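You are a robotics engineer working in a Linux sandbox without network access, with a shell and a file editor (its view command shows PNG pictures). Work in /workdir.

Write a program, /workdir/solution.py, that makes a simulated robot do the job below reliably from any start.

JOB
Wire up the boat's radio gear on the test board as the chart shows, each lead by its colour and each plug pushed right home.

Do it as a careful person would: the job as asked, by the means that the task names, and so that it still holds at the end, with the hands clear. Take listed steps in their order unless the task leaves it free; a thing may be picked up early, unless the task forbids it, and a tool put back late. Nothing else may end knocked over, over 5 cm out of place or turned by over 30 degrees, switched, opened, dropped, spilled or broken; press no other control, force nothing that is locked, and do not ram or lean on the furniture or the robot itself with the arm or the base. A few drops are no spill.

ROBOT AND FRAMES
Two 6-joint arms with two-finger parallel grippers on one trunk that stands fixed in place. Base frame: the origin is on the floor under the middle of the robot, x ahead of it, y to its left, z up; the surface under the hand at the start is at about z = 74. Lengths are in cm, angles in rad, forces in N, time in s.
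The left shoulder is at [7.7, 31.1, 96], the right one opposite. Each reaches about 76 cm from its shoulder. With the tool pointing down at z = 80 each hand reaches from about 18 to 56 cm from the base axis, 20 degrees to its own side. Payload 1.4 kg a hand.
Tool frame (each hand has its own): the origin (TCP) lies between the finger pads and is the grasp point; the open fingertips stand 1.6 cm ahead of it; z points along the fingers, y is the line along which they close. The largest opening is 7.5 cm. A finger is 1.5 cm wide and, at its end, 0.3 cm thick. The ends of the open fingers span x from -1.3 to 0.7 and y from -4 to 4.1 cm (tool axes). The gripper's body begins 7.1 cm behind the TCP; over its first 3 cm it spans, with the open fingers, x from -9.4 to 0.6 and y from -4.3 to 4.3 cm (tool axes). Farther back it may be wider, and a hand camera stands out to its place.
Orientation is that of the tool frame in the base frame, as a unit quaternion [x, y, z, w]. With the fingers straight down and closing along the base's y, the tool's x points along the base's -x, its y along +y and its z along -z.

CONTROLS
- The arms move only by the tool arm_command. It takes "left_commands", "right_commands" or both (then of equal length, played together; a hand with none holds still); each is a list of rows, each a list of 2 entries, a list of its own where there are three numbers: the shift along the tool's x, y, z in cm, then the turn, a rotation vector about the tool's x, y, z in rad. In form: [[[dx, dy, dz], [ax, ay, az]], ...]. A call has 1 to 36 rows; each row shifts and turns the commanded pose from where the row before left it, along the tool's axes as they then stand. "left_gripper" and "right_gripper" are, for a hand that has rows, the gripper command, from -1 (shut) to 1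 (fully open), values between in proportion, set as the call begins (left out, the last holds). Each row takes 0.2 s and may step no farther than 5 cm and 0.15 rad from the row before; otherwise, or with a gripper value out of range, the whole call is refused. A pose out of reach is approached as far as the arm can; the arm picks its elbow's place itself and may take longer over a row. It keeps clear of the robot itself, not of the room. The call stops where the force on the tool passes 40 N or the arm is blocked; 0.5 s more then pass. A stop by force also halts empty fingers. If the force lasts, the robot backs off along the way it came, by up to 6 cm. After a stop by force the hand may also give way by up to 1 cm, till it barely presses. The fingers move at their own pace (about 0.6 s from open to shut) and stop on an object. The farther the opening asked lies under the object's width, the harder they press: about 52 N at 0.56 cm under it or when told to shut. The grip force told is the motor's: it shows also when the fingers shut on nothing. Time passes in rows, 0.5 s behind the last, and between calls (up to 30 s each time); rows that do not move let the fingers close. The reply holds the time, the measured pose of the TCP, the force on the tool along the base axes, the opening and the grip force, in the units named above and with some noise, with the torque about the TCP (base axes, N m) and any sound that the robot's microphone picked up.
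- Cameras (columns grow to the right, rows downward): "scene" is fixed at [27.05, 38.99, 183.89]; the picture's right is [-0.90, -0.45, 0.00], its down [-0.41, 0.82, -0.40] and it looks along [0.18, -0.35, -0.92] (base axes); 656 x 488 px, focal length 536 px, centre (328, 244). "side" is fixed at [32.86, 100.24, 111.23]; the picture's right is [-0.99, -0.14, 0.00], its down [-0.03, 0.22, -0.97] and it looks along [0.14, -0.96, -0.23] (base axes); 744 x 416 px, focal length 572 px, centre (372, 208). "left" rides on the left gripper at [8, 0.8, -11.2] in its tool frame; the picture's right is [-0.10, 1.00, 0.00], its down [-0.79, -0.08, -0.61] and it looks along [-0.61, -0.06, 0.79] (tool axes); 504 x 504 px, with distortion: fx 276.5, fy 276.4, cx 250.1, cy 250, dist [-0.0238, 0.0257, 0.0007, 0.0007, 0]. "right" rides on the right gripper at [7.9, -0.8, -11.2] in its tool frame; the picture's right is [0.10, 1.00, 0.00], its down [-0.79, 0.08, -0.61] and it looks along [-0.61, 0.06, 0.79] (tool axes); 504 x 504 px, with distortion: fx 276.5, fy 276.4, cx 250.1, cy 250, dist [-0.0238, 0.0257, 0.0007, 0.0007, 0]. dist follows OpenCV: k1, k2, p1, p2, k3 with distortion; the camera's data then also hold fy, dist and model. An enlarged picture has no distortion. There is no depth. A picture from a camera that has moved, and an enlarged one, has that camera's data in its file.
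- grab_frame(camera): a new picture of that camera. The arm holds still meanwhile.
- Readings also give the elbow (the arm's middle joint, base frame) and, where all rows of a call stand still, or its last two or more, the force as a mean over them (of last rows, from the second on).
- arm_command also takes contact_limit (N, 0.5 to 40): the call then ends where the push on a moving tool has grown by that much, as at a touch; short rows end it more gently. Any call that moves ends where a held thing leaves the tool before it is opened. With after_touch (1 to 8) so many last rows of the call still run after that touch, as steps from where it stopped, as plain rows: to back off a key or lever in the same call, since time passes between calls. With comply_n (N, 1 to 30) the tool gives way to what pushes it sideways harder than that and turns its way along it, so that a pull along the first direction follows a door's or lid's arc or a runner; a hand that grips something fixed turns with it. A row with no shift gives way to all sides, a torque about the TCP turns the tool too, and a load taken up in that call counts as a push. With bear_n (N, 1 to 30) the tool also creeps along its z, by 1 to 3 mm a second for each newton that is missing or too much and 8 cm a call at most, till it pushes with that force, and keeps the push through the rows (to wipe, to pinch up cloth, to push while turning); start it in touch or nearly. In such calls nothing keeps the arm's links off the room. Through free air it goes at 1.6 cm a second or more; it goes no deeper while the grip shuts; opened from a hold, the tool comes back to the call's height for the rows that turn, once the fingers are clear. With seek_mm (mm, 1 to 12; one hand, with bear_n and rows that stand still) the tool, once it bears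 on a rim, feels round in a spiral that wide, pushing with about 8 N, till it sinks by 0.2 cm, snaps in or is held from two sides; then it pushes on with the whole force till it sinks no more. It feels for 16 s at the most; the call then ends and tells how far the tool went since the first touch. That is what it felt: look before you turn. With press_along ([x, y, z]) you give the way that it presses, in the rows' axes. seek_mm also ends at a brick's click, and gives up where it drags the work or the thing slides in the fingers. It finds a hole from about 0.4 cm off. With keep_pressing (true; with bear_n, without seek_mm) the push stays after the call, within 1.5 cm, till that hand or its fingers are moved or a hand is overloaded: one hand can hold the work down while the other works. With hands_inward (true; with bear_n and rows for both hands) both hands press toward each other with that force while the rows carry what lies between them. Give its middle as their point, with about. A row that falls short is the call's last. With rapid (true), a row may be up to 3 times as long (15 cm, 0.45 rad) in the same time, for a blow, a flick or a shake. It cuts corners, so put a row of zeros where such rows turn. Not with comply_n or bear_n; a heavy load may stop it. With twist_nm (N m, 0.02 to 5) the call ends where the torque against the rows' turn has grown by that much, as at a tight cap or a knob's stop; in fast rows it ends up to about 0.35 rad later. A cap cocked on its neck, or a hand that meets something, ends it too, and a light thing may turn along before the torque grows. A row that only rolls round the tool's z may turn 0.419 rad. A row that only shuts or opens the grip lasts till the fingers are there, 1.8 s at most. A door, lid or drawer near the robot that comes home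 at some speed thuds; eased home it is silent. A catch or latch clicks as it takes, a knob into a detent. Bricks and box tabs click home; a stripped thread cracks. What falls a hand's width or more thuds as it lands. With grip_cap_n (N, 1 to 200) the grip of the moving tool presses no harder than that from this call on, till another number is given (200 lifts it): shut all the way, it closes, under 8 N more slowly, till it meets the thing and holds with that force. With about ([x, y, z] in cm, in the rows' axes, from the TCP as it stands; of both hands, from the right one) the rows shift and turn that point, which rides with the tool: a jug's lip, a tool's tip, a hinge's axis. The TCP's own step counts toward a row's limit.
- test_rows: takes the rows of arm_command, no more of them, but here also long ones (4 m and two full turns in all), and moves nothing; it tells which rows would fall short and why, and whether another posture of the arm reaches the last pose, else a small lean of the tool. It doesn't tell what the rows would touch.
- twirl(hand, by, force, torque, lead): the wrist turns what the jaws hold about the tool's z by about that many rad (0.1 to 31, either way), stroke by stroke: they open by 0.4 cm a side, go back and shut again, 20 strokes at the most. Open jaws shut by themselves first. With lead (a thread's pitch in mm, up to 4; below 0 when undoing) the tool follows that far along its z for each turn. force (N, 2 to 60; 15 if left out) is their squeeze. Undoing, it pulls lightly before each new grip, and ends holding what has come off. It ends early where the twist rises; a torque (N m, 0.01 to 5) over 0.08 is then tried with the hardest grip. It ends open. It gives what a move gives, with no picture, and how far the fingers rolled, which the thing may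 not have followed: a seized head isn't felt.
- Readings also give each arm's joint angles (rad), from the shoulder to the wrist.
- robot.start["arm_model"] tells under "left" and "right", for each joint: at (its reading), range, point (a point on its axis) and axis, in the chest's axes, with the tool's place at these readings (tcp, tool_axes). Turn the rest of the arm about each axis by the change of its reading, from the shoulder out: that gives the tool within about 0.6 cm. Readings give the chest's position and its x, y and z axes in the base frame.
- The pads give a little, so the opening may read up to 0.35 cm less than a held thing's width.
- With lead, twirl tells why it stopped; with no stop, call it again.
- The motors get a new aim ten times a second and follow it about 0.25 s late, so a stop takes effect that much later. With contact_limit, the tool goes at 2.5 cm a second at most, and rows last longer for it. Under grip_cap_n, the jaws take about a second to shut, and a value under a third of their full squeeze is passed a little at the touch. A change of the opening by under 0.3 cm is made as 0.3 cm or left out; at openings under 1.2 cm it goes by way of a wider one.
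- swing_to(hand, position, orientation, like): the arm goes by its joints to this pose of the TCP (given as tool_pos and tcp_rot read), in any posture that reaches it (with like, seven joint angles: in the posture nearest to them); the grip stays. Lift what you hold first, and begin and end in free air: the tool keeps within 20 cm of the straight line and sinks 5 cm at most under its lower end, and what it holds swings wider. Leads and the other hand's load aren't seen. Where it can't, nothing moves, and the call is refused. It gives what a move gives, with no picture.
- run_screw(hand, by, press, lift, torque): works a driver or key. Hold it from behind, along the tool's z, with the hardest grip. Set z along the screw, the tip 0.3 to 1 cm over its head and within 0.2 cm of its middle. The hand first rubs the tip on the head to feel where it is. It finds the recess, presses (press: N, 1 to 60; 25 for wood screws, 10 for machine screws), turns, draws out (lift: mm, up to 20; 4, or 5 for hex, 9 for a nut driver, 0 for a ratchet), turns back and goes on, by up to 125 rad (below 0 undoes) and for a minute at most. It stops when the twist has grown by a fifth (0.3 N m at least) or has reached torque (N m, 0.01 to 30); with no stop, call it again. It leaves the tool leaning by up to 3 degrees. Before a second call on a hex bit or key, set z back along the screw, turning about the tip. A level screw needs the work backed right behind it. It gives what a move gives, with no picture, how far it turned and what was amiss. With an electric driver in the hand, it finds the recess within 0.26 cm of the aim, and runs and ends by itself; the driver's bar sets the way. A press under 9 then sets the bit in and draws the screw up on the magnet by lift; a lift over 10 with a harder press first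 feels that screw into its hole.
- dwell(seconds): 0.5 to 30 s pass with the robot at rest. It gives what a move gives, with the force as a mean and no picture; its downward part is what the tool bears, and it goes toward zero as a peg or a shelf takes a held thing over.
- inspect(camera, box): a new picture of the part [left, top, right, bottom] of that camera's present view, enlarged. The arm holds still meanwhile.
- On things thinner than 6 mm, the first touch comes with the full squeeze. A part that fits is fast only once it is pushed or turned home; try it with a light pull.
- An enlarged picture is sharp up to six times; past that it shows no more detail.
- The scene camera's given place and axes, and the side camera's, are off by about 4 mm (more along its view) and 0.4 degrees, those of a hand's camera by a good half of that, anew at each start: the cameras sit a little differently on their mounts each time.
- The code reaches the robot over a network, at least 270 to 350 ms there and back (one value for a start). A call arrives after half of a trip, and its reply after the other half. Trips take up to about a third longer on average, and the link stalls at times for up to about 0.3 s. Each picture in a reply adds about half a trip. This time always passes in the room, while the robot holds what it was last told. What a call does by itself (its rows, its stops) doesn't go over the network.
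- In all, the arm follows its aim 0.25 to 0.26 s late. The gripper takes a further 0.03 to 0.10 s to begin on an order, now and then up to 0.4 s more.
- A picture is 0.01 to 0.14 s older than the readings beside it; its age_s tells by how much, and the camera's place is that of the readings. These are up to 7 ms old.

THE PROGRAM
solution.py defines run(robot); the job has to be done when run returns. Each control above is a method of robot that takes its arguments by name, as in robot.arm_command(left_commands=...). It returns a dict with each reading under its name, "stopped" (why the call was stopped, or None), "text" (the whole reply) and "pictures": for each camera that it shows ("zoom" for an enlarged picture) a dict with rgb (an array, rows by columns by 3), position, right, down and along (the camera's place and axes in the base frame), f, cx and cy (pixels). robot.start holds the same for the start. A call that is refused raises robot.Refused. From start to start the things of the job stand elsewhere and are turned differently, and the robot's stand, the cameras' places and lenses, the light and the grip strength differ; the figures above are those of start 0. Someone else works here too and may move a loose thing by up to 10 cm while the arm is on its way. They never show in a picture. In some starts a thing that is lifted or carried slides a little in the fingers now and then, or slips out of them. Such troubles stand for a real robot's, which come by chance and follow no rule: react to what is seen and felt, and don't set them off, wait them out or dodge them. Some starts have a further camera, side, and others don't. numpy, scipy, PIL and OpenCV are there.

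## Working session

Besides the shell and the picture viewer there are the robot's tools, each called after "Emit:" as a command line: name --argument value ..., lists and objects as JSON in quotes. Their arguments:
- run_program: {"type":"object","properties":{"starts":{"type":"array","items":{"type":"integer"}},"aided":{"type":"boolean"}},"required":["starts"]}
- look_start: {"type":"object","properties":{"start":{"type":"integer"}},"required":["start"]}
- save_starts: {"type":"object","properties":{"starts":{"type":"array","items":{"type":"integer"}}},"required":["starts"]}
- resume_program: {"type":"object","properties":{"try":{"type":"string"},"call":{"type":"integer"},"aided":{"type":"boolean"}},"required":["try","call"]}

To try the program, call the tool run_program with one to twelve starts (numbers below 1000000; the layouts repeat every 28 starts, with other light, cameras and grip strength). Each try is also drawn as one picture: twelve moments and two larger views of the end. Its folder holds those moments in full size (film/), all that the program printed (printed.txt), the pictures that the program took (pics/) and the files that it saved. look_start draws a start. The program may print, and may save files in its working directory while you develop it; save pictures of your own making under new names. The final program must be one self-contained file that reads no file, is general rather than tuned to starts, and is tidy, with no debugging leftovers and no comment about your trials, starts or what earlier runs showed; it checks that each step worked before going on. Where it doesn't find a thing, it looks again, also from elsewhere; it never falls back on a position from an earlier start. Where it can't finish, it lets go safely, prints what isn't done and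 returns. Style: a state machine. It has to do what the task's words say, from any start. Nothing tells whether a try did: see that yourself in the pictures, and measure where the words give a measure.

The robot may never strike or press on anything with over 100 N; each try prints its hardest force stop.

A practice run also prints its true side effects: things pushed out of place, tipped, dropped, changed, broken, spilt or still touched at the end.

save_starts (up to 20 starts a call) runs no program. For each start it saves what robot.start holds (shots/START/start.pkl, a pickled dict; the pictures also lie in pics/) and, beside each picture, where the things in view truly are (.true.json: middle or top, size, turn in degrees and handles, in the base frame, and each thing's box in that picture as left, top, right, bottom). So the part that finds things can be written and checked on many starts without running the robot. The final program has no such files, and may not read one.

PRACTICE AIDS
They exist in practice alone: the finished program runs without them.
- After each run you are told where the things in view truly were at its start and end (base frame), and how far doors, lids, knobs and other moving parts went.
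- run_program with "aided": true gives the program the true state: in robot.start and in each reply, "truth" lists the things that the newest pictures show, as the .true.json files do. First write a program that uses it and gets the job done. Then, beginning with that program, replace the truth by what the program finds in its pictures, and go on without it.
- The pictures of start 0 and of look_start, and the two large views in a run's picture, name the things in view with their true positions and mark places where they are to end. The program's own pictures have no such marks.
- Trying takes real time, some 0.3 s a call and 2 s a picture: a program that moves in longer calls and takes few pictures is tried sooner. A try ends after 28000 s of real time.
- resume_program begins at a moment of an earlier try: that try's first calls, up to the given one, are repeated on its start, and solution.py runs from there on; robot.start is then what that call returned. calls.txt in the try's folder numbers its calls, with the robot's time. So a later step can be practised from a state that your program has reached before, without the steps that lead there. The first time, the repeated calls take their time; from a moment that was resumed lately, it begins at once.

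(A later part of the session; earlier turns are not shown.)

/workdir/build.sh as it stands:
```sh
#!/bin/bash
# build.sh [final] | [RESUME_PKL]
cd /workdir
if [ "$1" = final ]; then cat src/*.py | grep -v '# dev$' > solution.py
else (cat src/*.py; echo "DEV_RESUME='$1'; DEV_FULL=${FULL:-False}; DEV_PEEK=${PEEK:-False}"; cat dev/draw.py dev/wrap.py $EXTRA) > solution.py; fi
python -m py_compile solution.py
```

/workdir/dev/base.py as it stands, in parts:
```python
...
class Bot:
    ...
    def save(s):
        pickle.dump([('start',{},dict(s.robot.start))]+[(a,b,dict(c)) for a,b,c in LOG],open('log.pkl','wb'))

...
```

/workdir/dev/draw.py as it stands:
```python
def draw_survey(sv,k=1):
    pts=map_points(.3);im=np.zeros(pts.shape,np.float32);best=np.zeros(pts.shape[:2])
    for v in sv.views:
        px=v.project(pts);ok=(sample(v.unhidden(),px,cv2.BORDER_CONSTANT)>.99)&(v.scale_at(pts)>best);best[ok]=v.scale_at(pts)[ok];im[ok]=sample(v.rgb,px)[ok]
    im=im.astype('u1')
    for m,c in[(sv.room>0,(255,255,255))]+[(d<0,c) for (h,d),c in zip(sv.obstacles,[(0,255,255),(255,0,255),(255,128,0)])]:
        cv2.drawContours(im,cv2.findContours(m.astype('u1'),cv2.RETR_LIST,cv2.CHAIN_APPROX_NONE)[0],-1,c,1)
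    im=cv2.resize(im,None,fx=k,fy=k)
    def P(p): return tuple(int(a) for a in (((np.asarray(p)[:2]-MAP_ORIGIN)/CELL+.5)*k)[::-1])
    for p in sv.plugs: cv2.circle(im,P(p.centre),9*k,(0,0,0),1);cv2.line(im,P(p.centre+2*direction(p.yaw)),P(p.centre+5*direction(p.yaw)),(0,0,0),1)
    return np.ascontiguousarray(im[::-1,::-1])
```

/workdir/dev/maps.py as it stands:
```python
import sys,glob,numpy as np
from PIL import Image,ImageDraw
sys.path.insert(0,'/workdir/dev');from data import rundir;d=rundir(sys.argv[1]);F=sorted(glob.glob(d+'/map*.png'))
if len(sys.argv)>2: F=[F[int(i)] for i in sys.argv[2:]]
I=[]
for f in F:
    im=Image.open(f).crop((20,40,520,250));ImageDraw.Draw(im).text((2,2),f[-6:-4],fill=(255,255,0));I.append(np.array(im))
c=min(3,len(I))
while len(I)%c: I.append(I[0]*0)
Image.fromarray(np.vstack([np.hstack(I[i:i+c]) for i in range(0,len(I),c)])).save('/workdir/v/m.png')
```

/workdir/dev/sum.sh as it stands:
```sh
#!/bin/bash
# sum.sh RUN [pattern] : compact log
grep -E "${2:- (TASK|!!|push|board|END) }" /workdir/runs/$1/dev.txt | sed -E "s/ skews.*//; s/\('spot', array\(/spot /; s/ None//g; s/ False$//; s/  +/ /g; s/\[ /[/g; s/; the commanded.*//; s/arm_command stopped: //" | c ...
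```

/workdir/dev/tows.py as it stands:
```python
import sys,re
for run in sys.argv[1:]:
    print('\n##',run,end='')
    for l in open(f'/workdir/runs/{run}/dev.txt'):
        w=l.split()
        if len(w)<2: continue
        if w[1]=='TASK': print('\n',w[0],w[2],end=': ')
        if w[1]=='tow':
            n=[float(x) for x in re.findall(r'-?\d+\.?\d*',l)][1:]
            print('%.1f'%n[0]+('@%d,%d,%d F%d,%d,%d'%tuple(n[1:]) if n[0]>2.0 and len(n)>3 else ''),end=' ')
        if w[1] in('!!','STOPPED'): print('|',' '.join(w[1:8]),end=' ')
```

Emit:
run_program --starts '[25,16,21,53]'

```text
start 25: the program ran to its end; ended at 123 s after 74 calls; force stops 0; side effects: none; picture: runs/037_start25/film.png
truly, at the start (base frame, cm): green lead middle [61.5, 25.1, 74.3]; green plug middle [43.2, 25.1, 74.6], turned 90.0 degrees; green plug middle [79.8, 25.2, 74.6], turned -90.0 degrees; blue lead middle [38.9, -11.1, 74.2]; blue plug middle [35.1, 6.8, 74.6], turned 12.0 degrees; blue plug middle [42.7, -29.0, 74.6], turned -168.0 degrees; yellow lead middle [34.5, 6.7, 74.2]; yellow plug middle [35.0, 27.3, 74.6], turned -1.0 degrees; yellow plug middle [34.2, -13.9, 74.6], turned 179.0 degrees; red lead middle [51.1, -34.9, 74.2]; red plug middle [33.1, -32.4, 74.6], turned 82.0 degrees; red plug middle [68.9, -37.5, 74.6], turned -98.0 degrees; radio test board middle [54.4, 0.7, 80.4], turned -91.0 degrees; scrap tray middle [33.5, 41.0, 75.4], turned -90.0 degrees
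truly, at the end (base frame, cm): green lead middle [35.4, 19.5, 75.0]; green plug middle [39.9, 4.8, 74.6], turned 166.0 degrees; green plug middle [43.6, 29.4, 74.6], turned 81.0 degrees; blue lead middle [38.9, -11.2, 74.2]; blue plug middle [35.0, 6.7, 74.6], turned 12.0 degrees; blue plug middle [42.7, -29.1, 74.6], turned -168.0 degrees; yellow lead middle [34.5, 6.7, 74.2]; yellow plug middle [34.9, 27.3, 74.6], turned -1.0 degrees; yellow plug middle [34.1, -13.9, 74.6], turned 179.0 degrees; red lead middle [38.3, -24.6, 74.4]; red plug middle [36.4, -25.2, 74.6], turned -130.0 degrees; red plug middle [48.4, -37.1, 74.6], turned 49.0 degrees; scrap tray middle [33.5, 41.0, 75.4], turned -90.0 degrees; launch hull middle [47.0, 55.0, 79.0], turned -90.0 degrees; motor clamp middle [31.8, 57.0, 74.5], turned -95.0 degrees; thumb nut middle [37.3, 57.0, 74.8], turned 0.0 degrees
Not done: blue (2 not home), yellow (2 not home), green (2 not home), red (2 not home)

start 16: the program ran to its end; ended at 119 s after 72 calls; force stops 0; side effects: none; picture: runs/037_start16/film.png
truly, at the start (base frame, cm): green lead middle [59.1, 26.1, 74.2]; green plug middle [40.8, 25.7, 74.6], turned 91.0 degrees; green plug middle [77.3, 26.3, 74.6], turned -89.0 degrees; blue lead middle [41.8, 0.1, 74.2]; blue plug middle [42.7, 18.4, 74.6], turned -3.0 degrees; blue plug middle [41.0, -18.1, 74.6], turned 177.0 degrees; yellow lead middle [36.2, -3.3, 74.2]; yellow plug middle [38.8, 17.1, 74.6], turned -7.0 degrees; yellow plug middle [33.8, -23.7, 74.6], turned 173.0 degrees; red lead middle [55.2, -28.1, 74.2]; red plug middle [37.4, -30.7, 74.6], turned 97.0 degrees; red plug middle [73.1, -25.5, 74.6], turned -82.0 degrees; radio test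 board middle [53.5, -1.6, 80.4], turned -96.0 degrees; scrap tray middle [38.5, 41.0, 75.4], turned -90.0 degrees
truly, at the end (base frame, cm): green lead middle [44.6, 24.4, 75.0]; green plug middle [41.0, 24.5, 74.6], turned -54.0 degrees; green plug middle [56.2, 27.4, 74.6], turned 46.0 degrees; blue lead middle [41.9, 0.1, 74.2]; blue plug middle [44.5, 18.0, 74.6], turned -16.0 degrees; blue plug middle [41.0, -18.2, 74.6], turned 177.0 degrees; yellow lead middle [36.2, -3.3, 74.2]; yellow plug middle [38.8, 17.1, 74.6], turned -7.0 degrees; yellow plug middle [33.8, -23.7, 74.6], turned 173.0 degrees; red lead middle [40.0, -37.5, 74.4]; red plug middle [41.4, -38.5, 74.6], turned -4.0 degrees; red plug middle [52.7, -30.7, 74.6], turned 92.0 degrees; scrap tray middle [38.5, 41.0, 75.4], turned -90.0 degrees; motor clamp middle [36.8, 57.0, 74.5], turned -95.0 degrees; launch hull middle [52.0, 55.0, 79.0], turned -90.0 degrees; radio test board middle [53.9, -1.2, 80.2], turned -102.0 degrees
Not done: blue (2 not home), yellow (2 not home), green (2 not home), red (2 not home)

start 21: the program ran to its end; ended at 123 s after 72 calls; force stops 0; side effects: none; picture: runs/037_start21/film.png
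truly, at the start (base frame, cm): green lead middle [48.0, 25.9, 74.2]; green plug middle [29.7, 26.3, 74.6], turned 89.0 degrees; green plug middle [66.3, 25.4, 74.6], turned -91.0 degrees; blue lead middle [37.8, -3.1, 74.2]; blue plug middle [36.6, 15.1, 74.6], turned 4.0 degrees; blue plug middle [39.0, -21.4, 74.6], turned -176.0 degrees; yellow lead middle [29.2, -7.5, 74.2]; yellow plug middle [29.9, 13.1, 74.6], turned -2.0 degrees; yellow plug middle [28.5, -28.0, 74.6], turned 178.0 degrees; red lead middle [53.9, -33.7, 74.2]; red plug middle [35.9, -35.5, 74.6], turned 96.0 degrees; red plug middle [71.8, -31.7, 74.6], turned -84.0 degrees; radio test board middle [50.2, -7.7, 80.3], turned -97.0 degrees; scrap tray middle [33.5, 36.0, 75.4], turned -90.0 degrees
truly, at the end (base frame, cm): green lead middle [44.1, 14.1, 74.4]; green plug middle [41.3, 18.6, 74.6], turned -36.0 degrees; green plug middle [52.7, 26.5, 74.6], turned -28.0 degrees; blue lead middle [37.8, -3.1, 74.2]; blue plug middle [36.6, 15.1, 74.6], turned 4.0 degrees; blue plug middle [39.0, -21.4, 74.6], turned -176.0 degrees; yellow lead middle [29.2, -7.5, 74.2]; yellow plug middle [29.9, 13.1, 74.6], turned -2.0 degrees; yellow plug middle [28.5, -28.0, 74.6], turned 178.0 degrees; red lead middle [37.0, -25.9, 75.5]; red plug middle [35.1, -9.3, 74.6], turned -164.0 degrees; red plug middle [47.6, -38.5, 74.9], turned 14.0 degrees; scrap tray middle [33.5, 36.0, 75.4], turned -90.0 degrees; radio test board middle [48.4, -7.7, 80.2], turned -101.0 degrees; motor clamp middle [31.8, 52.0, 74.5], turned -95.0 degrees; launch hull middle [47.0, 50.0, 79.0], turned -90.0 degrees
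Not done: blue (2 not home), yellow (2 not home), green (2 not home), red (2 not home)

start 53: the program ran to its end; ended at 123 s after 74 calls; force stops 0; side effects: none; picture: runs/037_start53/film.png
truly, at the start (base frame, cm): green lead middle [61.5, 25.1, 74.3]; green plug middle [43.2, 25.1, 74.6], turned 90.0 degrees; green plug middle [79.8, 25.2, 74.6], turned -90.0 degrees; blue lead middle [38.9, -11.1, 74.2]; blue plug middle [35.1, 6.8, 74.6], turned 12.0 degrees; blue plug middle [42.7, -29.0, 74.6], turned -168.0 degrees; yellow lead middle [34.5, 6.7, 74.2]; yellow plug middle [35.0, 27.3, 74.6], turned -1.0 degrees; yellow plug middle [34.2, -13.9, 74.6], turned 179.0 degrees; red lead middle [51.1, -34.9, 74.2]; red plug middle [33.1, -32.4, 74.6], turned 82.0 degrees; red plug middle [68.9, -37.5, 74.6], turned -98.0 degrees; radio test board middle [54.4, 0.7, 80.4], turned -91.0 degrees; scrap tray middle [33.5, 41.0, 75.4], turned -90.0 degrees
truly, at the end (base frame, cm): green lead middle [39.9, 19.7, 74.5]; green plug middle [39.0, 4.8, 74.6], turned 165.0 degrees; green plug middle [52.7, 29.3, 74.6], turned -80.0 degrees; blue lead middle [38.9, -11.1, 74.2]; blue plug middle [35.1, 6.8, 74.6], turned 12.0 degrees; blue plug middle [42.7, -29.0, 74.6], turned -168.0 degrees; yellow lead middle [34.5, 6.7, 74.2]; yellow plug middle [35.0, 27.3, 74.6], turned -1.0 degrees; yellow plug middle [34.2, -13.9, 74.6], turned 179.0 degrees; red lead middle [38.3, -24.7, 74.4]; red plug middle [35.7, -23.6, 74.6], turned -136.0 degrees; red plug middle [47.7, -38.4, 74.6], turned -143.0 degrees; scrap tray middle [33.5, 41.0, 75.4], turned -90.0 degrees; launch hull middle [47.0, 55.0, 79.0], turned -90.0 degrees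; radio test board middle [54.2, 1.2, 80.2], turned -91.0 degrees; motor clamp middle [31.8, 57.0, 74.5], turned -95.0 degrees
Not done: blue (2 not home), yellow (2 not home), green (2 not home), red (2 not home)
```

```bash
cd /workdir && python dev/tows.py 037_start25 037_start53 037_start16 037_start21; python - <<'E'
from PIL import Image
import glob
ims=[]
for r in ('037_start25','037_start53','037_start16','037_start21'):
    F=sorted(glob.glob(f'runs/{r}/map*.png'))
    ims.append(Image.open(F[-1]).crop((20,0,520,250)))
W=Image.new('RGB',(1000,500))
for i,im in enumerate(ims): W.paste(im,((i%2)*500,(i//2)*250))
W.save('v/t.png')
E
```

```text
## 037_start25
 5 green: 2.5@-8,27,6 F0,-1,-5 4.0@-9,29,10 F0,-2,-7 4.9@-8,29,15 F0,0,-10 5.9@-7,29,20 F0,-1,-7 6.6@-6,29,21 F0,-1,-9 3.7@-4,29,30 F-2,0,-9 1.4 0.7 0.6 0.9 1.1 0.9 0.6 1.4 1.2 0.7 0.3 0.4 
 40 red: 1.0 1.3 1.1 0.4 0.3 1.1 1.1 1.2 0.5 0.7 0.9 0.9 0.8 0.8 1.5 1.3 | !! Not done: blue (2 not home), 
## 037_start53
 5 green: 3.6@-9,26,6 F2,-3,-11 4.3@-9,29,10 F1,-3,-9 5.5@-8,29,15 F0,-1,-10 6.0@-7,29,20 F0,-1,-9 7.0@-7,29,21 F0,-1,-10 1.0 1.3 1.2 1.0 0.5 0.7 0.6 1.5 1.3 0.6 0.5 0.3 
 39 red: 0.9 1.1 1.3 0.6 0.5 1.0 1.3 1.2 0.6 0.7 0.7 0.8 0.8 0.8 1.5 1.1 1.1 | !! Not done: blue (2 not home), 
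## 037_start16
 5 green: 2.5@-10,29,8 F5,-3,-8 3.9@-11,30,11 F3,-2,-10 5.7@-10,30,15 F0,-1,-10 6.5@-7,30,20 F0,-2,-8 7.7@-7,30,20 F0,-1,-12 4.3@-4,30,29 F-3,-1,-10 2.5@0,31,42 F-3,0,-1 0.9 0.8 0.3 0.2 0.7 0.8 0.8 0.8 1.5 0.9 0.2 0.4 
 41 red: 1.4 1.8 1.3 1.4 1.2 1.1 0.9 0.6 0.7 0.7 0.7 1.6 1.3 1.1 | !! Not done: blue (2 not home), 
## 037_start21
 5 green: 0.9 1.1 1.5 1.0 1.3 1.1 1.2 1.1 0.7 0.8 0.9 0.8 0.8 1.6 1.2 1.4 1.0 
 40 red: 1.8 0.7 1.1 1.0 1.2 1.1 0.7 0.6 0.5 0.8 1.3 1.1 0.6 0.2 | !! Not done: blue (2 not home), 
```

View /workdir/v/t.png

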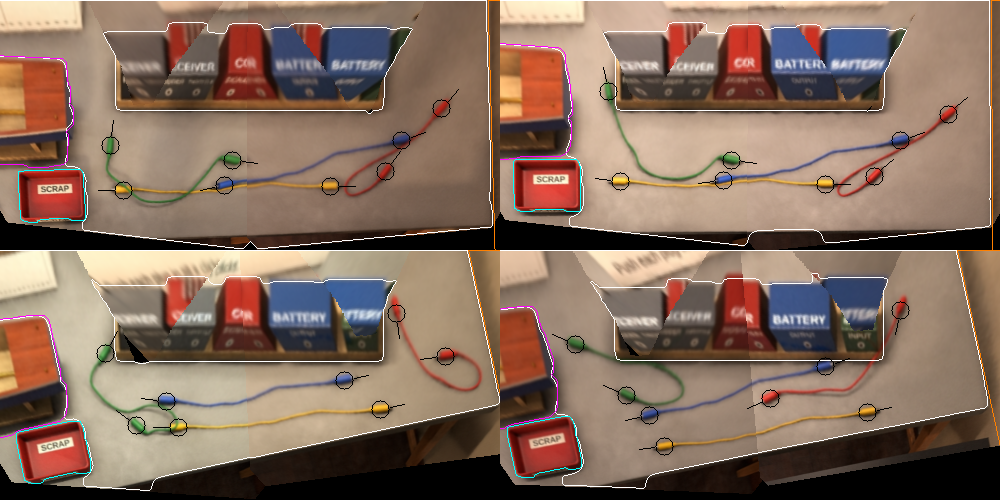

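```bash
cd /workdir && ./build.sh && cp -r src /tmp/src_038
```

```text
(no output)
```

Emit:
run_program --starts '[17,18,19,20,49,22,24,81,26,27,0,44]'

```text
start 17: the program ran to its end; ended at 931 s after 509 calls; force stops 2, the hardest at 40 N; side effects: none; picture: runs/038_start17/film.png
truly, at the start (base frame, cm): green lead middle [52.2, 23.8, 74.2]; green plug middle [34.1, 26.5, 74.6], turned 81.0 degrees; green plug middle [70.3, 21.0, 74.6], turned -99.0 degrees; blue lead middle [40.5, -8.2, 74.2]; blue plug middle [42.3, 10.0, 74.6], turned -6.0 degrees; blue plug middle [38.7, -26.4, 74.6], turned 174.0 degrees; yellow lead middle [31.7, -10.5, 74.2]; yellow plug middle [33.1, 10.0, 74.6], turned -4.0 degrees; yellow plug middle [30.5, -31.1, 74.6], turned 176.0 degrees; red lead middle [56.6, -37.1, 74.2]; red plug middle [38.9, -33.5, 74.6], turned 78.0 degrees; red plug middle [74.3, -40.8, 74.6], turned -102.0 degrees; radio test board middle [51.9, -4.0, 80.2], turned -94.0 degrees; scrap tray middle [33.5, 36.0, 75.4], turned -90.0 degrees; wiring chart middle [73.1, -10.4, 87.3], turned -91.0 degrees
truly, at the end (base frame, cm): green lead middle [40.8, 19.7, 78.3]; green plug middle [47.3, 19.6, 77.7], turned -93.0 degrees; green plug middle [46.9, 13.4, 77.7], turned 86.0 degrees; blue lead middle [36.6, 6.2, 75.9]; blue plug middle [46.6, 8.4, 77.7], turned -94.0 degrees; blue plug middle [46.2, 2.2, 77.7], turned -93.0 degrees; yellow lead middle [35.7, -13.5, 75.7]; yellow plug middle [45.6, -2.8, 77.7], turned -93.0 degrees; yellow plug middle [44.1, -26.2, 77.7], turned -94.0 degrees; red lead middle [35.7, -12.3, 76.1]; red plug middle [44.7, -16.6, 77.7], turned 32.0 degrees; red plug middle [45.3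, -7.8, 77.7], turned 86.0 degrees; scrap tray middle [34.3, 36.4, 75.4], turned -87.0 degrees; motor clamp middle [31.8, 52.0, 74.5], turned -95.0 degrees; thumb nut middle [37.3, 52.0, 74.8], turned 0.0 degrees; launch hull middle [47.0, 50.0, 79.0], turned -90.0 degrees
All eight plugs are home.

start 18: the program ran to its end; ended at 1211 s after 561 calls; force stops 0; side effects: none; picture: runs/038_start18/film.png
truly, at the start (base frame, cm): green lead middle [47.5, 28.8, 74.2]; green plug middle [29.3, 26.8, 74.6], turned 96.0 degrees; green plug middle [65.7, 30.8, 74.6], turned -84.0 degrees; blue lead middle [38.4, -2.6, 74.2]; blue plug middle [37.2, 15.6, 74.6], turned 4.0 degrees; blue plug middle [39.5, -20.9, 74.6], turned -176.0 degrees; yellow lead middle [41.2, 3.0, 74.2]; yellow plug middle [38.0, 23.3, 74.6], turned 9.0 degrees; yellow plug middle [44.6, -17.3, 74.6], turned -171.0 degrees; red lead middle [49.8, -34.6, 74.2]; red plug middle [31.9, -36.4, 74.6], turned 95.0 degrees; red plug middle [67.8, -33.0, 74.6], turned -85.0 degrees; radio test board middle [53.5, -1.5, 80.2], turned -92.0 degrees; scrap tray middle [33.5, 41.0, 75.4], turned -90.0 degrees
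truly, at the end (base frame, cm): green lead middle [38.2, 20.2, 76.0]; green plug middle [47.9, 15.7, 77.7], turned -92.0 degrees; green plug middle [48.0, 22.0, 77.7], turned -92.0 degrees; blue lead middle [40.0, 3.8, 76.0]; blue plug middle [47.8, 10.7, 77.7], turned 88.0 degrees; blue plug middle [47.6, 4.5, 77.7], turned -92.0 degrees; yellow lead middle [37.8, -12.9, 75.9]; yellow plug middle [47.1, -0.5, 77.7], turned 89.0 degrees; yellow plug middle [46.4, -23.9, 77.7], turned 88.0 degrees; red lead middle [38.2, -6.9, 76.5]; red plug middle [47.0, -5.5, 77.8], turned -96.0 degrees; red plug middle [46.7, -14.3, 77.7], turned -86.0 degrees; scrap tray middle [33.5, 41.0, 75.4], turned -90.0 degrees; motor clamp middle [31.8, 57.0, 74.5], turned -95.0 degrees; launch hull middle [47.0, 55.0, 79.0], turned -90.0 degrees; thumb nut middle [37.3, 57.0, 74.8], turned 0.0 degrees
All eight plugs are home.

start 19: the program ran to its end; ended at 917 s after 506 calls; force stops 2, the hardest at 46 N; side effects: none; picture: runs/038_start19/film.png
truly, at the start (base frame, cm): green lead middle [61.1, 26.9, 74.2]; green plug middle [42.8, 27.4, 74.6], turned 89.0 degrees; blue lead middle [42.9, -1.3, 74.2]; blue plug middle [43.2, 17.0, 74.6], turned -1.0 degrees; blue plug middle [42.7, -19.6, 74.6], turned 179.0 degrees; yellow lead middle [33.8, -8.7, 74.2]; yellow plug middle [34.9, 11.8, 74.6], turned -3.0 degrees; yellow plug middle [32.7, -29.3, 74.6], turned 177.0 degrees; red lead middle [61.3, -36.2, 74.2]; red plug middle [43.3, -35.4, 74.6], turned 87.0 degrees; radio test board middle [54.4, -4.1, 80.2], turned -90.0 degrees; scrap tray middle [38.5, 36.0, 75.4], turned -90.0 degrees
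truly, at the end (base frame, cm): green lead middle [42.4, 13.0, 76.9]; green plug middle [48.4, 19.2, 77.7], turned 89.0 degrees; green plug middle [48.4, 13.0, 77.7], turned 89.0 degrees; blue lead middle [38.5, 5.3, 75.9]; blue plug middle [48.4, 8.0, 77.7], turned -91.0 degrees; blue plug middle [48.3, 1.8, 77.7], turned -90.0 degrees; yellow lead middle [38.6, -14.9, 76.0]; yellow plug middle [48.0, -3.3, 77.7], turned -90.0 degrees; yellow plug middle [47.9, -26.8, 77.7], turned -81.0 degrees; red lead middle [31.0, -47.6, 74.7]; red plug middle [39.4, -42.2, 74.6], turned 51.0 degrees; red plug middle [35.7, -46.3, 74.6], turned 164.0 degrees; scrap tray middle [38.5, 36.2, 75.4], turned -89.0 degrees; motor clamp middle [36.8, 52.0, 74.5], turned -95.0 degrees; thumb nut middle [42.3, 52.0, 74.8], turned 0.0 degrees; launch hull middle [51.6, 50.0, 79.0], turned -85.0 degrees
Not done: red (2 not home)

start 20: the program ran to its end; ended at 958 s after 473 calls; force stops 0; side effects: none; picture: runs/038_start20/film.png
truly, at the start (base frame, cm): green lead middle [54.0, 14.3, 74.2]; green plug middle [35.8, 12.7, 74.6], turned 95.0 degrees; green plug middle [72.2, 15.9, 74.6], turned -85.0 degrees; blue lead middle [43.4, -8.6, 74.2]; blue plug middle [43.4, 9.7, 74.6], turned 0.0 degrees; blue plug middle [43.4, -26.9, 74.6], turned 180.0 degrees; yellow lead middle [38.6, -16.1, 74.2]; yellow plug middle [34.5, 4.1, 74.6], turned 12.0 degrees; yellow plug middle [42.8, -36.2, 74.6], turned -168.0 degrees; red lead middle [61.2, -47.8, 74.2]; red plug middle [43.4, -51.0, 74.6], turned 100.0 degrees; red plug middle [79.0, -44.9, 74.6], turned -80.0 degrees; radio test board middle [54.9, -14.2, 80.2], turned -83.0 degrees; scrap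 tray middle [38.5, 26.0, 75.4], turned -90.0 degrees
truly, at the end (base frame, cm): green lead middle [40.7, -0.6, 76.8]; green plug middle [46.7, 1.8, 77.7], turned 98.0 degrees; green plug middle [45.9, 7.9, 77.7], turned -82.0 degrees; blue lead middle [40.2, -9.5, 76.2]; blue plug middle [48.2, -9.3, 77.7], turned -82.0 degrees; blue plug middle [47.4, -3.1, 77.7], turned -82.0 degrees; yellow lead middle [41.1, -27.3, 75.6]; yellow plug middle [48.7, -14.3, 77.6], turned -82.0 degrees; yellow plug middle [51.8, -37.6, 77.7], turned -82.0 degrees; red lead middle [41.7, -25.2, 76.6]; red plug middle [50.5, -27.9, 77.6], turned 97.0 degrees; red plug middle [49.3, -19.2, 77.7], turned -107.0 degrees; scrap tray middle [38.5, 26.0, 75.4], turned -90.0 degrees; motor clamp middle [36.8, 42.0, 74.5], turned -95.0 degrees; thumb nut middle [42.3, 42.0, 74.8], turned 0.0 degrees; launch hull middle [52.0, 40.0, 79.0], turned -90.0 degrees
All eight plugs are home.

start 49: the program ran to its end; ended at 1110 s after 532 calls; force stops 0; side effects: none; picture: runs/038_start49/film.png
truly, at the start (base frame, cm): green lead middle [48.0, 25.9, 74.2]; green plug middle [29.7, 26.3, 74.6], turned 89.0 degrees; green plug middle [66.3, 25.4, 74.6], turned -91.0 degrees; blue lead middle [37.8, -3.1, 74.2]; blue plug middle [36.6, 15.1, 74.6], turned 4.0 degrees; blue plug middle [39.0, -21.4, 74.6], turned -176.0 degrees; yellow lead middle [29.2, -7.5, 74.2]; yellow plug middle [29.9, 13.1, 74.6], turned -2.0 degrees; yellow plug middle [28.5, -28.0, 74.6], turned 178.0 degrees; red lead middle [53.9, -33.7, 74.2]; red plug middle [35.9, -35.5, 74.6], turned 96.0 degrees; red plug middle [71.8, -31.7, 74.6], turned -84.0 degrees; radio test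 board middle [50.2, -7.7, 80.3], turned -97.0 degrees; scrap tray middle [33.5, 36.0, 75.4], turned -90.0 degrees
truly, at the end (base frame, cm): green lead middle [40.9, 12.3, 76.6]; green plug middle [45.8, 10.1, 77.7], turned -101.0 degrees; green plug middle [46.9, 16.2, 77.7], turned 80.0 degrees; blue lead middle [36.8, 6.8, 76.1]; blue plug middle [43.7, -0.9, 77.7], turned -101.0 degrees; blue plug middle [44.8, 5.2, 77.7], turned -100.0 degrees; yellow lead middle [31.3, -15.2, 75.8]; yellow plug middle [42.6, -5.8, 77.7], turned -101.0 degrees; yellow plug middle [38.3, -28.8, 77.7], turned -100.0 degrees; red lead middle [31.5, -14.5, 76.3]; red plug middle [41.7, -10.7, 77.7], turned 81.0 degrees; red plug middle [40.1, -19.3, 77.7], turned 79.0 degrees; scrap tray middle [33.5, 36.0, 75.4], turned -90.0 degrees; motor clamp middle [31.8, 52.0, 74.5], turned -95.0 degrees; thumb nut middle [37.3, 52.0, 74.8], turned 0.0 degrees; launch hull middle [47.0, 50.0, 79.0], turned -90.0 degrees
All eight plugs are home.

start 22: the program ran to its end; ended at 1362 s after 658 calls; force stops 0; side effects: none; picture: runs/038_start22/film.png
truly, at the start (base frame, cm): green lead middle [58.2, 15.9, 74.2]; green plug middle [40.0, 14.3, 74.6], turned 95.0 degrees; green plug middle [76.5, 17.5, 74.6], turned -85.0 degrees; blue lead middle [43.3, -10.0, 74.2]; blue plug middle [43.3, 8.3, 74.6], turned 0.0 degrees; blue plug middle [43.4, -28.3, 74.6], turned -180.0 degrees; yellow lead middle [34.0, -12.5, 74.2]; yellow plug middle [35.0, 8.1, 74.6], turned -3.0 degrees; yellow plug middle [33.1, -33.0, 74.6], turned 177.0 degrees; red lead middle [60.2, -37.9, 74.2]; red plug middle [42.1, -38.6, 74.6], turned 92.0 degrees; red plug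 middle [78.2, -37.4, 74.6], turned -88.0 degrees; motor clamp middle [36.8, 47.0, 74.5], turned -95.0 degrees; scrap tray middle [38.5, 31.0, 75.4], turned -90.0 degrees; thumb nut middle [42.3, 47.0, 74.8], turned 0.0 degrees; launch hull middle [52.0, 45.0, 79.0], turned -90.0 degrees
truly, at the end (base frame, cm): green lead middle [56.6, 21.4, 75.7]; green plug middle [59.6, 10.9, 75.1], turned 53.0 degrees; green plug middle [67.6, 33.7, 74.6], turned 122.0 degrees; blue lead middle [52.1, 3.1, 76.0]; blue plug middle [61.9, 1.4, 77.7], turned -114.0 degrees; blue plug middle [59.4, -4.3, 77.7], turned -113.0 degrees; yellow lead middle [44.2, -15.6, 75.7]; yellow plug middle [57.2, -8.8, 77.7], turned -113.0 degrees; yellow plug middle [48.0, -30.4, 77.7], turned -113.0 degrees; red lead middle [45.0, -13.2, 76.0]; red plug middle [51.8, -21.5, 77.7], turned -112.0 degrees; red plug middle [55.2, -13.4, 77.7], turned -113.0 degrees; scrap tray middle [38.5, 31.0, 75.4], turned -90.0 degrees; launch hull middle [52.0, 45.0, 79.0], turned -90.0 degrees
Not done: green (2 not home)

start 24: the program ran to its end; ended at 1053 s after 557 calls; force stops 0; side effects: none; picture: runs/038_start24/film.png
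truly, at the start (base frame, cm): green lead middle [56.6, 29.0, 74.2]; green plug middle [38.5, 31.7, 74.6], turned 81.0 degrees; green plug middle [74.7, 26.2, 74.6], turned -99.0 degrees; blue lead middle [41.6, 3.8, 74.2]; blue plug middle [42.0, 22.1, 74.6], turned -1.0 degrees; blue plug middle [41.3, -14.5, 74.6], turned 179.0 degrees; yellow lead middle [37.2, 1.3, 74.2]; yellow plug middle [36.5, 21.8, 74.6], turned 2.0 degrees; yellow plug middle [38.0, -19.3, 74.6], turned -178.0 degrees; red lead middle [56.7, -29.4, 74.3]; red plug middle [38.6, -28.2, 74.6], turned 87.0 degrees; scrap tray middle [38.5, 41.0, 75.4], turned -90.0 degrees; motor clamp middle [36.8, 57.0, 74.5], turned -95.0 degrees; thumb nut middle [42.3, 57.0, 74.8], turned 0.0 degrees; launch hull middle [52.0, 55.0, 79.0], turned -90.0 degrees; new motor middle [39.4, 69.2, 75.1], turned -86.0 degrees
truly, at the end (base frame, cm): green lead middle [40.0, 11.8, 77.6]; green plug middle [45.1, 20.1, 77.7], turned -88.0 degrees; green plug middle [44.5, 11.3, 74.6], turned 160.0 degrees; blue lead middle [38.0, 2.5, 76.2]; blue plug middle [45.9, 2.7, 77.7], turned 94.0 degrees; blue plug middle [45.6, 8.8, 77.7], turned -86.0 degrees; yellow lead middle [37.1, -14.3, 76.2]; yellow plug middle [45.9, -2.3, 77.7], turned 95.0 degrees; yellow plug middle [46.9, -25.8, 77.7], turned -88.0 degrees; red lead middle [42.3, -7.1, 77.9]; red plug middle [46.1, -7.3, 77.7], turned -93.0 degrees; red plug middle [46.5, -16.1, 77.7], turned -86.0 degrees; scrap tray middle [38.5, 41.0, 75.4], turned -90.0 degrees; motor clamp middle [36.8, 57.0, 74.5], turned -95.0 degrees; thumb nut middle [42.3, 57.0, 74.8], turned 0.0 degrees; launch hull middle [52.0, 55.0, 79.0], turned -90.0 degrees
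Not done: green (1 not home)

start 81: the program ran to its end; ended at 794 s after 421 calls; force stops 0; side effects: none; picture: runs/038_start81/film.png
truly, at the start (base frame, cm): green lead middle [61.5, 25.1, 74.3]; green plug middle [43.2, 25.1, 74.6], turned 90.0 degrees; green plug middle [79.8, 25.2, 74.6], turned -90.0 degrees; blue lead middle [38.9, -11.1, 74.2]; blue plug middle [35.1, 6.8, 74.6], turned 12.0 degrees; blue plug middle [42.7, -29.0, 74.6], turned -168.0 degrees; yellow lead middle [34.5, 6.7, 74.2]; yellow plug middle [35.0, 27.3, 74.6], turned -1.0 degrees; yellow plug middle [34.2, -13.9, 74.6], turned 179.0 degrees; red lead middle [51.1, -34.9, 74.2]; red plug middle [33.1, -32.4, 74.6], turned 82.0 degrees; red plug middle [68.9, -37.5, 74.6], turned -98.0 degrees; scrap tray middle [33.5, 41.0, 75.4], turned -90.0 degrees; motor clamp middle [31.8, 57.0, 74.5], turned -95.0 degrees; thumb nut middle [37.3, 57.0, 74.8], turned 0.0 degrees; launch hull middle [47.0, 55.0, 79.0], turned -90.0 degrees
truly, at the end (base frame, cm): green lead middle [37.9, 17.8, 76.0]; green plug middle [46.1, 17.5, 77.7], turned 93.0 degrees; green plug middle [45.9, 23.7, 77.7], turned 87.0 degrees; blue lead middle [37.9, 7.7, 76.4]; blue plug middle [46.4, 12.5, 77.7], turned 91.0 degrees; blue plug middle [46.6, 6.4, 77.7], turned -88.0 degrees; yellow lead middle [37.8, -10.5, 75.7]; yellow plug middle [46.6, 1.3, 77.7], turned -87.0 degrees; yellow plug middle [47.6, -22.1, 77.7], turned -87.0 degrees; red lead middle [38.2, -9.1, 77.2]; red plug middle [46.8, -3.7, 77.7], turned 86.0 degrees; red plug middle [47.2, -12.5, 77.7], turned -87.0 degrees; scrap tray middle [33.5, 41.0, 75.4], turned -90.0 degrees; motor clamp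 middle [31.8, 57.0, 74.5], turned -95.0 degrees; thumb nut middle [37.3, 57.0, 74.8], turned 0.0 degrees; launch hull middle [47.0, 55.0, 79.0], turned -90.0 degrees
All eight plugs are home.

start 26: the program ran to its end; ended at 1157 s after 554 calls; force stops 2, the hardest at 40 N; side effects: none; picture: runs/038_start26/film.png
truly, at the start (base frame, cm): green lead middle [60.6, 20.9, 74.2]; green plug middle [42.5, 23.1, 74.6], turned 83.0 degrees; blue lead middle [41.1, -14.1, 74.2]; blue plug middle [41.9, 4.2, 74.6], turned -2.0 degrees; blue plug middle [40.4, -32.4, 74.6], turned 178.0 degrees; yellow lead middle [30.7, -8.5, 74.2]; yellow plug middle [33.6, 11.9, 74.6], turned -8.0 degrees; yellow plug middle [28.0, -28.9, 74.6], turned 172.0 degrees; red lead middle [47.4, -44.9, 74.2]; red plug middle [29.5, -42.6, 74.6], turned 82.0 degrees; red plug middle [65.3, -47.4, 74.6], turned -98.0 degrees; radio test board middle [51.0, -11.6, 80.2], turned -91.0 degrees; scrap tray middle [33.5, 31.0, 75.4], turned -90.0 degrees
truly, at the end (base frame, cm): green lead middle [41.9, 4.9, 77.2]; green plug middle [47.7, 5.7, 77.7], turned 86.0 degrees; green plug middle [48.2, 11.9, 77.7], turned -94.0 degrees; blue lead middle [37.2, -2.0, 76.9]; blue plug middle [46.9, -5.5, 77.7], turned -95.0 degrees; blue plug middle [47.1, 0.7, 77.7], turned -106.0 degrees; yellow lead middle [36.0, -21.1, 75.7]; yellow plug middle [46.2, -10.4, 77.7], turned -94.0 degrees; yellow plug middle [44.4, -33.9, 77.7], turned -95.0 degrees; red lead middle [36.9, -21.6, 77.1]; red plug middle [45.1, -24.2, 77.7], turned -98.0 degrees; red plug middle [45.8, -15.4, 77.7], turned 84.0 degrees; scrap tray middle [33.5, 31.0, 75.4], turned -90.0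 degrees; motor clamp middle [31.8, 47.0, 74.5], turned -95.0 degrees; thumb nut middle [37.3, 47.0, 74.8], turned 0.0 degrees; launch hull middle [47.0, 45.0, 79.0], turned -90.0 degrees
All eight plugs are home.

start 27: the program ran to its end; ended at 927 s after 451 calls; force stops 0; side effects: none; picture: runs/038_start27/film.png
truly, at the start (base frame, cm): green lead middle [50.1, 22.7, 74.2]; green plug middle [31.8, 21.9, 74.6], turned 93.0 degrees; green plug middle [68.3, 23.5, 74.6], turned -87.0 degrees; blue lead middle [39.0, -12.0, 74.2]; blue plug middle [35.4, 6.0, 74.6], turned 13.0 degrees; blue plug middle [42.3, -30.0, 74.6], turned -169.0 degrees; yellow lead middle [35.8, -4.1, 74.2]; yellow plug middle [38.5, 16.2, 74.6], turned -8.0 degrees; yellow plug middle [33.1, -24.5, 74.6], turned 172.0 degrees; red lead middle [49.1, -34.2, 74.2]; red plug middle [31.1, -33.1, 74.6], turned 86.0 degrees; red plug middle [67.2, -35.4, 74.6], turned -94.0 degrees; radio test board middle [53.8, -5.5, 80.2], turned -96.0 degrees; scrap tray middle [33.5, 36.0, 75.4], turned -90.0 degrees
truly, at the end (base frame, cm): green lead middle [40.0, 16.8, 76.1]; green plug middle [49.4, 12.0, 77.7], turned -94.0 degrees; green plug middle [50.0, 18.2, 77.7], turned -97.0 degrees; blue lead middle [40.7, 7.9, 76.0]; blue plug middle [48.3, 0.9, 77.7], turned -96.0 degrees; blue plug middle [48.9, 7.0, 77.7], turned -96.0 degrees; yellow lead middle [37.2, -14.5, 75.8]; yellow plug middle [47.6, -4.1, 77.7], turned -95.0 degrees; yellow plug middle [45.4, -27.5, 77.7], turned -95.0 degrees; red lead middle [37.8, -13.9, 76.9]; red plug middle [46.3, -17.9, 77.7], turned -94.0 degrees; red plug middle [47.1, -9.1, 77.8], turned 74.0 degrees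; scrap tray middle [33.5, 36.0, 75.4], turned -90.0 degrees; motor clamp middle [31.8, 52.0, 74.5], turned -95.0 degrees; thumb nut middle [37.3, 52.0, 74.8], turned 0.0 degrees; launch hull middle [47.0, 50.0, 79.0], turned -90.0 degrees
All eight plugs are home.

start 0: the program ran to its end; ended at 990 s after 487 calls; force stops 0; side effects: none; picture: runs/038_start0/film.png
truly, at the start (base frame, cm): green lead middle [55.2, 24.0, 74.2]; green plug middle [37.0, 25.7, 74.6], turned 85.0 degrees; green plug middle [73.4, 22.2, 74.6], turned -96.0 degrees; blue lead middle [44.8, -0.6, 74.2]; blue plug middle [45.1, 17.7, 74.6], turned -1.0 degrees; blue plug middle [44.6, -18.9, 74.6], turned 179.0 degrees; yellow lead middle [37.0, -0.7, 74.2]; yellow plug middle [39.1, 19.8, 74.6], turned -6.0 degrees; yellow plug middle [35.1, -21.1, 74.6], turned 174.0 degrees; red lead middle [55.1, -35.0, 74.2]; red plug middle [37.4, -31.5, 74.6], turned 78.0 degrees; red plug middle [72.8, -38.7, 74.6], turned -102.0 degrees; scrap tray middle [38.5, 41.0, 75.4], turned -90.0 degrees; motor clamp middle [36.8, 57.0, 74.5], turned -95.0 degrees; thumb nut middle [42.3, 57.0, 74.8], turned 0.0 degrees; radio test board middle [55.9, -2.4, 80.3], turned -83.0 degrees
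truly, at the end (base frame, cm): green lead middle [35.6, 12.1, 77.8]; green plug middle [44.5, 13.0, 77.7], turned 103.0 degrees; green plug middle [43.2, 19.1, 77.7], turned 102.0 degrees; blue lead middle [36.4, 3.8, 76.0]; blue plug middle [45.5, 8.1, 77.7], turned -79.0 degrees; blue plug middle [46.7, 2.0, 77.7], turned -78.0 degrees; yellow lead middle [40.8, -16.0, 75.8]; yellow plug middle [47.5, -2.9, 77.7], turned -80.0 degrees; yellow plug middle [52.3, -25.9, 77.7], turned -79.0 degrees; red lead middle [40.1, -13.7, 75.9]; red plug middle [48.6, -7.8, 77.7], turned -79.0 degrees; red plug middle [50.3, -16.4, 77.7], turned -80.0 degrees; scrap tray middle [38.5, 41.0, 75.4], turned -90.0 degrees; motor clamp middle [36.8, 57.0, 74.5], turned -95.0 degrees; thumb nut middle [42.3, 57.0, 74.8], turned 0.0 degrees; launch hull middle [52.0, 55.0, 79.0], turned -90.0 degrees
All eight plugs are home.

start 44: the program ran to its end; ended at 1157 s after 600 calls; force stops 2, the hardest at 42 N; side effects: none; picture: runs/038_start44/film.png
truly, at the start (base frame, cm): green lead middle [59.1, 26.1, 74.2]; green plug middle [40.8, 25.7, 74.6], turned 91.0 degrees; green plug middle [77.3, 26.3, 74.6], turned -89.0 degrees; blue lead middle [41.8, 0.1, 74.2]; blue plug middle [42.7, 18.4, 74.6], turned -3.0 degrees; blue plug middle [41.0, -18.1, 74.6], turned 177.0 degrees; yellow lead middle [36.2, -3.3, 74.2]; yellow plug middle [38.8, 17.1, 74.6], turned -7.0 degrees; yellow plug middle [33.8, -23.7, 74.6], turned 173.0 degrees; red lead middle [55.2, -28.1, 74.2]; red plug middle [37.4, -30.7, 74.6], turned 97.0 degrees; radio test board middle [53.5, -1.6, 80.4], turned -96.0 degrees; scrap tray middle [38.5, 41.0, 75.4], turned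 -90.0 degrees
truly, at the end (base frame, cm): green lead middle [40.1, 25.5, 76.5]; green plug middle [36.7, 19.2, 74.6], turned 3.0 degrees; green plug middle [51.2, 22.4, 77.7], turned 78.0 degrees; blue lead middle [39.0, 10.2, 75.9]; blue plug middle [49.2, 11.3, 77.7], turned -100.0 degrees; blue plug middle [48.2, 5.2, 77.7], turned -99.0 degrees; yellow lead middle [35.9, -9.6, 75.9]; yellow plug middle [47.1, 0.3, 77.7], turned -101.0 degrees; yellow plug middle [43.1, -22.8, 77.7], turned -98.0 degrees; red lead middle [36.2, -6.6, 76.4]; red plug middle [44.7, -13.4, 77.7], turned -98.0 degrees; red plug middle [46.2, -4.6, 77.7], turned 81.0 degrees; scrap tray middle [38.5, 41.1, 75.4], turned -89.0 degrees; motor clamp middle [36.8, 57.0, 74.5], turned -95.0 degrees; thumb nut middle [42.3, 57.0, 74.8], turned 0.0 degrees; launch hull middle [52.0, 55.0, 79.0], turned -90.0 degrees
Not done: green (1 not home)
```

```bash
cd /workdir; for s in 19 22; do echo "## $s"; W=135 dev/sum.sh 038_start$s ' (TASK|!!|END|STOPPED) '; done
```

```text
## 19
5 TASK yellow [-16.6 -25.2] -90.00 right [20. 0. 0.] False 3.20 cost 1.68 socket spot [-8.8, -40. ]), -84) ()
28 TASK blue [-6.2 20.8] 84.00 left [35. 0. -12.] False 3.20 cost 0.97 socket 12.00 ()
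64 TASK blue [-6.8 -13.4] -60.00 left [35. 0. 0.] False 3.20 cost 0.36 socket 5.80 ()
97 TASK yellow [-14.6 0. ] 102.00 right [35. 0. 0.] False 3.20 cost 0.32 socket 0.80 ()
131 TASK yellow [-9. -32.8] -72.00 right [35. 0. 0.] False 3.20 cost 0.02 socket -22.65 ()
163 TASK green [-6.4 31.4] -180.00 left [20. 7. 0.] True 2.40 cost 5.38 socket spot [-11.6, 20.2]), 48) [[-3.0, 31.0, 26.0], [-21.0, 31
197 TASK green [-10.4 20. ] 60.00 left [20. 0. 0.] False 3.20 cost 6.19 socket spot [-11.6, 20.2]), 48) [[-8.0, 30.0, 28.0]]
225 TASK green [-11.4 20.2] 60.00 left [35. 0. 0.] False 3.20 cost 2.33 socket 23.20 ()
257 TASK green [-3.4 33. ] -12.00 left [35. 7. -12.] False 3.20 cost 4.08 socket 17.00 ()
263 STOPPED arm_command stopped in row 6 (left hand): the force on the tool passed its limit at 40 N (the readings are from after the s
263 !! take: stopped in row 6 (left hand): the force on the tool passed its limit at 40 N (the readings are from after the stop)
270 TASK green [-3.2 33. ] -12.00 left [35. 7. -12.] False 3.20 cost 5.90 socket 17.00 ()
276 STOPPED arm_command stopped in row 6 (left hand): the force on the tool passed its limit at 46 N (the readings are from after the s
276 !! take: stopped in row 6 (left hand): the force on the tool passed its limit at 46 N (the readings are from after the stop)
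283 TASK green [-3.4 33. ] -12.00 left [20. 7. -12.] False 3.20 cost 8.06 socket spot [-13. , 18.8]), -36) ()
306 TASK green [-14.02 24. ] -66.00 left [15. 0. 0.] False 3.20 cost 11.62 socket spot [-12.95, 27.8 ]), -36) () 4.25
327 TASK red [-5.8 -31.2] 174.00 right [20. 0. 0.] True 3.20 cost 5.04 socket spot [-13. , -24.6]), -72) [[-3.0, -32.0, 26.0], [-21.0, 
359 TASK green [-8.2 29.2] -42.00 left [35. 7. 0.] False 3.20 cost 0.55 socket 17.00 ()
409 TASK red [-11.6 -25.2] -120.00 right [20. 0. 0.] True 2.40 cost 7.66 socket spot [-13. , -24.6]), -72) [[-3.0, -32.0, 26.0], [-21.0
448 TASK red [4.18 -30.17] 139.00 right [15. 0. 0.] True 3.20 cost 12.03 socket spot [-10.84, -26.72]), -72) () 8.25
477 TASK red [-9.8 -26.6] -12.00 right [20. 0. 0.] False 3.20 cost 8.56 socket spot [-10.2, -38.6]), 0) [[-8.0, -31.0, 28.0]]
506 !! Not done: red (2 not home)
506 END real 1322
## 22
5 TASK yellow [-14. -25.8] -78.00 right [20. 0. 0.] False 3.20 cost 0.09 socket spot [-8.8, -41.4]), -84) ()
28 TASK blue [-10.8 16.4] 96.00 right [35. 0. 0.] False 3.20 cost 1.02 socket 5.80 ()
68 !! push_home: the board gives way
70 TASK blue [-6.28 5.52] 1.00 right [35. 0. 0.] False 3.20 cost 0 socket spot [-10.2, -10.6]), -72) ()
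86 TASK blue [-12.4 -14.8] -78.00 left [42. 7. 0.] False 3.20 cost 0.63 socket 12.00 ()
123 TASK blue [-9.6 -14.8] -72.00 left [42. 7. 0.] False 3.20 cost 0.71 socket 5.80 ()
161 TASK yellow [-22. -7.6] 120.00 right [35. 0. 0.] False 3.20 cost 0.49 socket 0.80 ()
198 TASK yellow [-8.8 -32.2] -66.00 right [35. 0. 0.] False 3.20 cost 0.14 socket -22.65 ()
232 TASK green [-21.8 17.4] -156.00 left [20. 0. 0.] True 3.20 cost 4.58 socket spot [-18.6, 0.6]), -96) [[-3.0, 30.0, 26.0], [-22.0, 3
265 TASK green [2. 32.6] 42.00 left [42. -7. -12.] False 3.20 cost 2.30 socket 23.20 ()
277 !! take: the fingers have not got it alone (opening 0.0 cm)
284 TASK green [1.8 32.6] 42.00 left [42. -7. -12.] False 3.20 cost 5.81 socket 23.20 ()
296 !! take: the fingers have not got it alone (opening 0.0 cm)
303 TASK green [-19.2 2.8] -90.00 left [20. -7. -12.] True 3.20 cost 9.34 socket spot [-18.6, 2. ]), -96) [[-22.0, 30.0, 28.0]]
334 TASK red [-3.8 -32.2] -156.00 right [20. 0. 0.] True 3.20 cost 4.56 socket spot [-8.8, -37.2]), 72) [[-3.0, -30.0, 26.0], [-21.0, -
367 TASK red [5.6 -29. ] 72.00 right [35. 0. 0.] False 3.20 cost 0.44 socket -4.20 ()
415 TASK red [-11. -29.4] -54.00 right [35. -7. 0.] False 3.20 cost 0.76 socket -13.05 ()
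448 TASK green [-19. 3.4] -108.00 left [35. 0. 0.] False 3.20 cost 2.50 socket 23.20 ()
508 !! approach: the socket does not show
510 TASK green [-6.65 22.98] -0.00 left [35. 0. 0.] False 3.20 cost 0 socket spot [-11.6, 20.2]), 48) ()
524 TASK green [-11.8 20.2] -12.00 left [35. 0. 0.] False 3.20 cost 0.35 socket 17.00 ()
536 !! take: the plug does not show between the fingers
537 TASK green [-14.82 19.96] -12.00 left [35. 0. 0.] False 3.20 cost 0 socket spot [-13. , 20.2]), 12) ()
549 TASK green [-11. 21.] 6.00 left [35. 0. 0.] False 3.20 cost 2.36 socket 17.00 ()
561 !! take: the plug does not show between the fingers
562 TASK green [-13.61 20.13] 6.00 left [35. 0. 0.] False 3.20 cost 0 socket spot [-13. , 20.2]), 12) ()
574 TASK green [-11.6 20.8] 6.00 left [35. 0. 0.] False 3.20 cost 8.32 socket 17.00 ()
586 !! take: the plug sits badly in the fingers
587 TASK green [-14.37 20.09] 8.00 left [35. 0. 0.] False 3.20 cost 0 socket spot [-7.4, 18.8]), 12) ()
599 TASK green [-6.4 19.6] 6.00 left [35. 0. 0.] False 3.20 cost 0.32 socket 17.00 ()
611 !! take: the fingers have not got it alone (opening 0.0 cm)
618 TASK green [-6.8 19.8] 12.00 left [35. 0. 0.] False 3.20 cost 2.31 socket 17.00 ()
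629 !! take: the fingers have not got it alone (opening 0.0 cm)
636 TASK green [-6.8 19.8] 12.00 left [35. 0. 0.] False 3.20 cost 8.31 socket 17.00 ()
647 !! take: the fingers have not got it alone (opening 0.0 cm)
658 !! Not done: green (2 not home)
658 END real 2302
```

```bash
cd /workdir && python dev/maps.py 038_start19 5 6 7 8 9 10 11 12 14 15 16 17 && sed -n '/^257 TASK/,/^270 /p' runs/038_start19/dev.txt | cut -c1-220; sed -n '/^477 TASK/,$p' runs/038_start19/dev.txt | grep -v -E 'tow|view|wall|seated\?' | cut -c1-220 | head -40
```

```text
257 TASK green [-3.4 33. ] -12.00 left [ 35.   7. -12.] False 3.20 cost 4.08 socket 17.00 None () None
257 == take real 552 t 489.40
262 camera shift None
262 hover 0.72 [ 0.21 -0.23 -0.01] [-3.29  0.63]
263 STOPPED arm_command stopped in row 6 (left hand): the force on the tool passed its limit at 40 N (the readings are from after the stop); the commanded pose is now the measured one
263 !! take: arm_command stopped: stopped in row 6 (left hand): the force on the tool passed its limit at 40 N (the readings are from after the stop); the commanded pose is now the measured one
263 == recover real 564 t 500.20
265 == look_over real 568 t 503.90
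269 view left 0.81
270 view right 0.74
477 TASK red [ -9.8 -26.6] -12.00 right [20.  0.  0.] False 3.20 cost 8.56 socket None ('spot', array([-10.2, -38.6]), 0) [[-8.0, -31.0, 28.0]] None
477 == take real 1248 t 867.20
482 camera shift [ 0.16  0.07 -0.06]
482 hover 0.87 [-0.9  -0.34 -0.18] [-0.83 -0.89]
483 above [0.06 0.04 0.13]
484 down [-0.13  0.05 -0.11] [-3.1, 0.2, 7.9]
485 shut [-0.05  0.14 -0.13] 1.08
486 == lay_down real 1266 t 885.20
495 laid [ 0.22 -0.18 -0.35] 1.08 [-0.6, 0.7, 6.9]
497 == look_over real 1307 t 904.30
502 board [49.52 -3.48] 0.51 skews [ 0.01  0.6  -0.23 -1.22 -0.17  1.55] [ 0.04 -0.21  0.56 -3.05 -0.5   1.54]
502 plugs r(-13.4,-42.4,72|1.30) r(-9.8,-38.2,-36|1.30) seated [12.0, 5.8, 0.8, -22.65, 23.2, 17.0]
502 == choose real 1316 t 908.90
502 == finish real 1316 t 908.90
506 !! Not done: red (2 not home)
506 END real 1322
```

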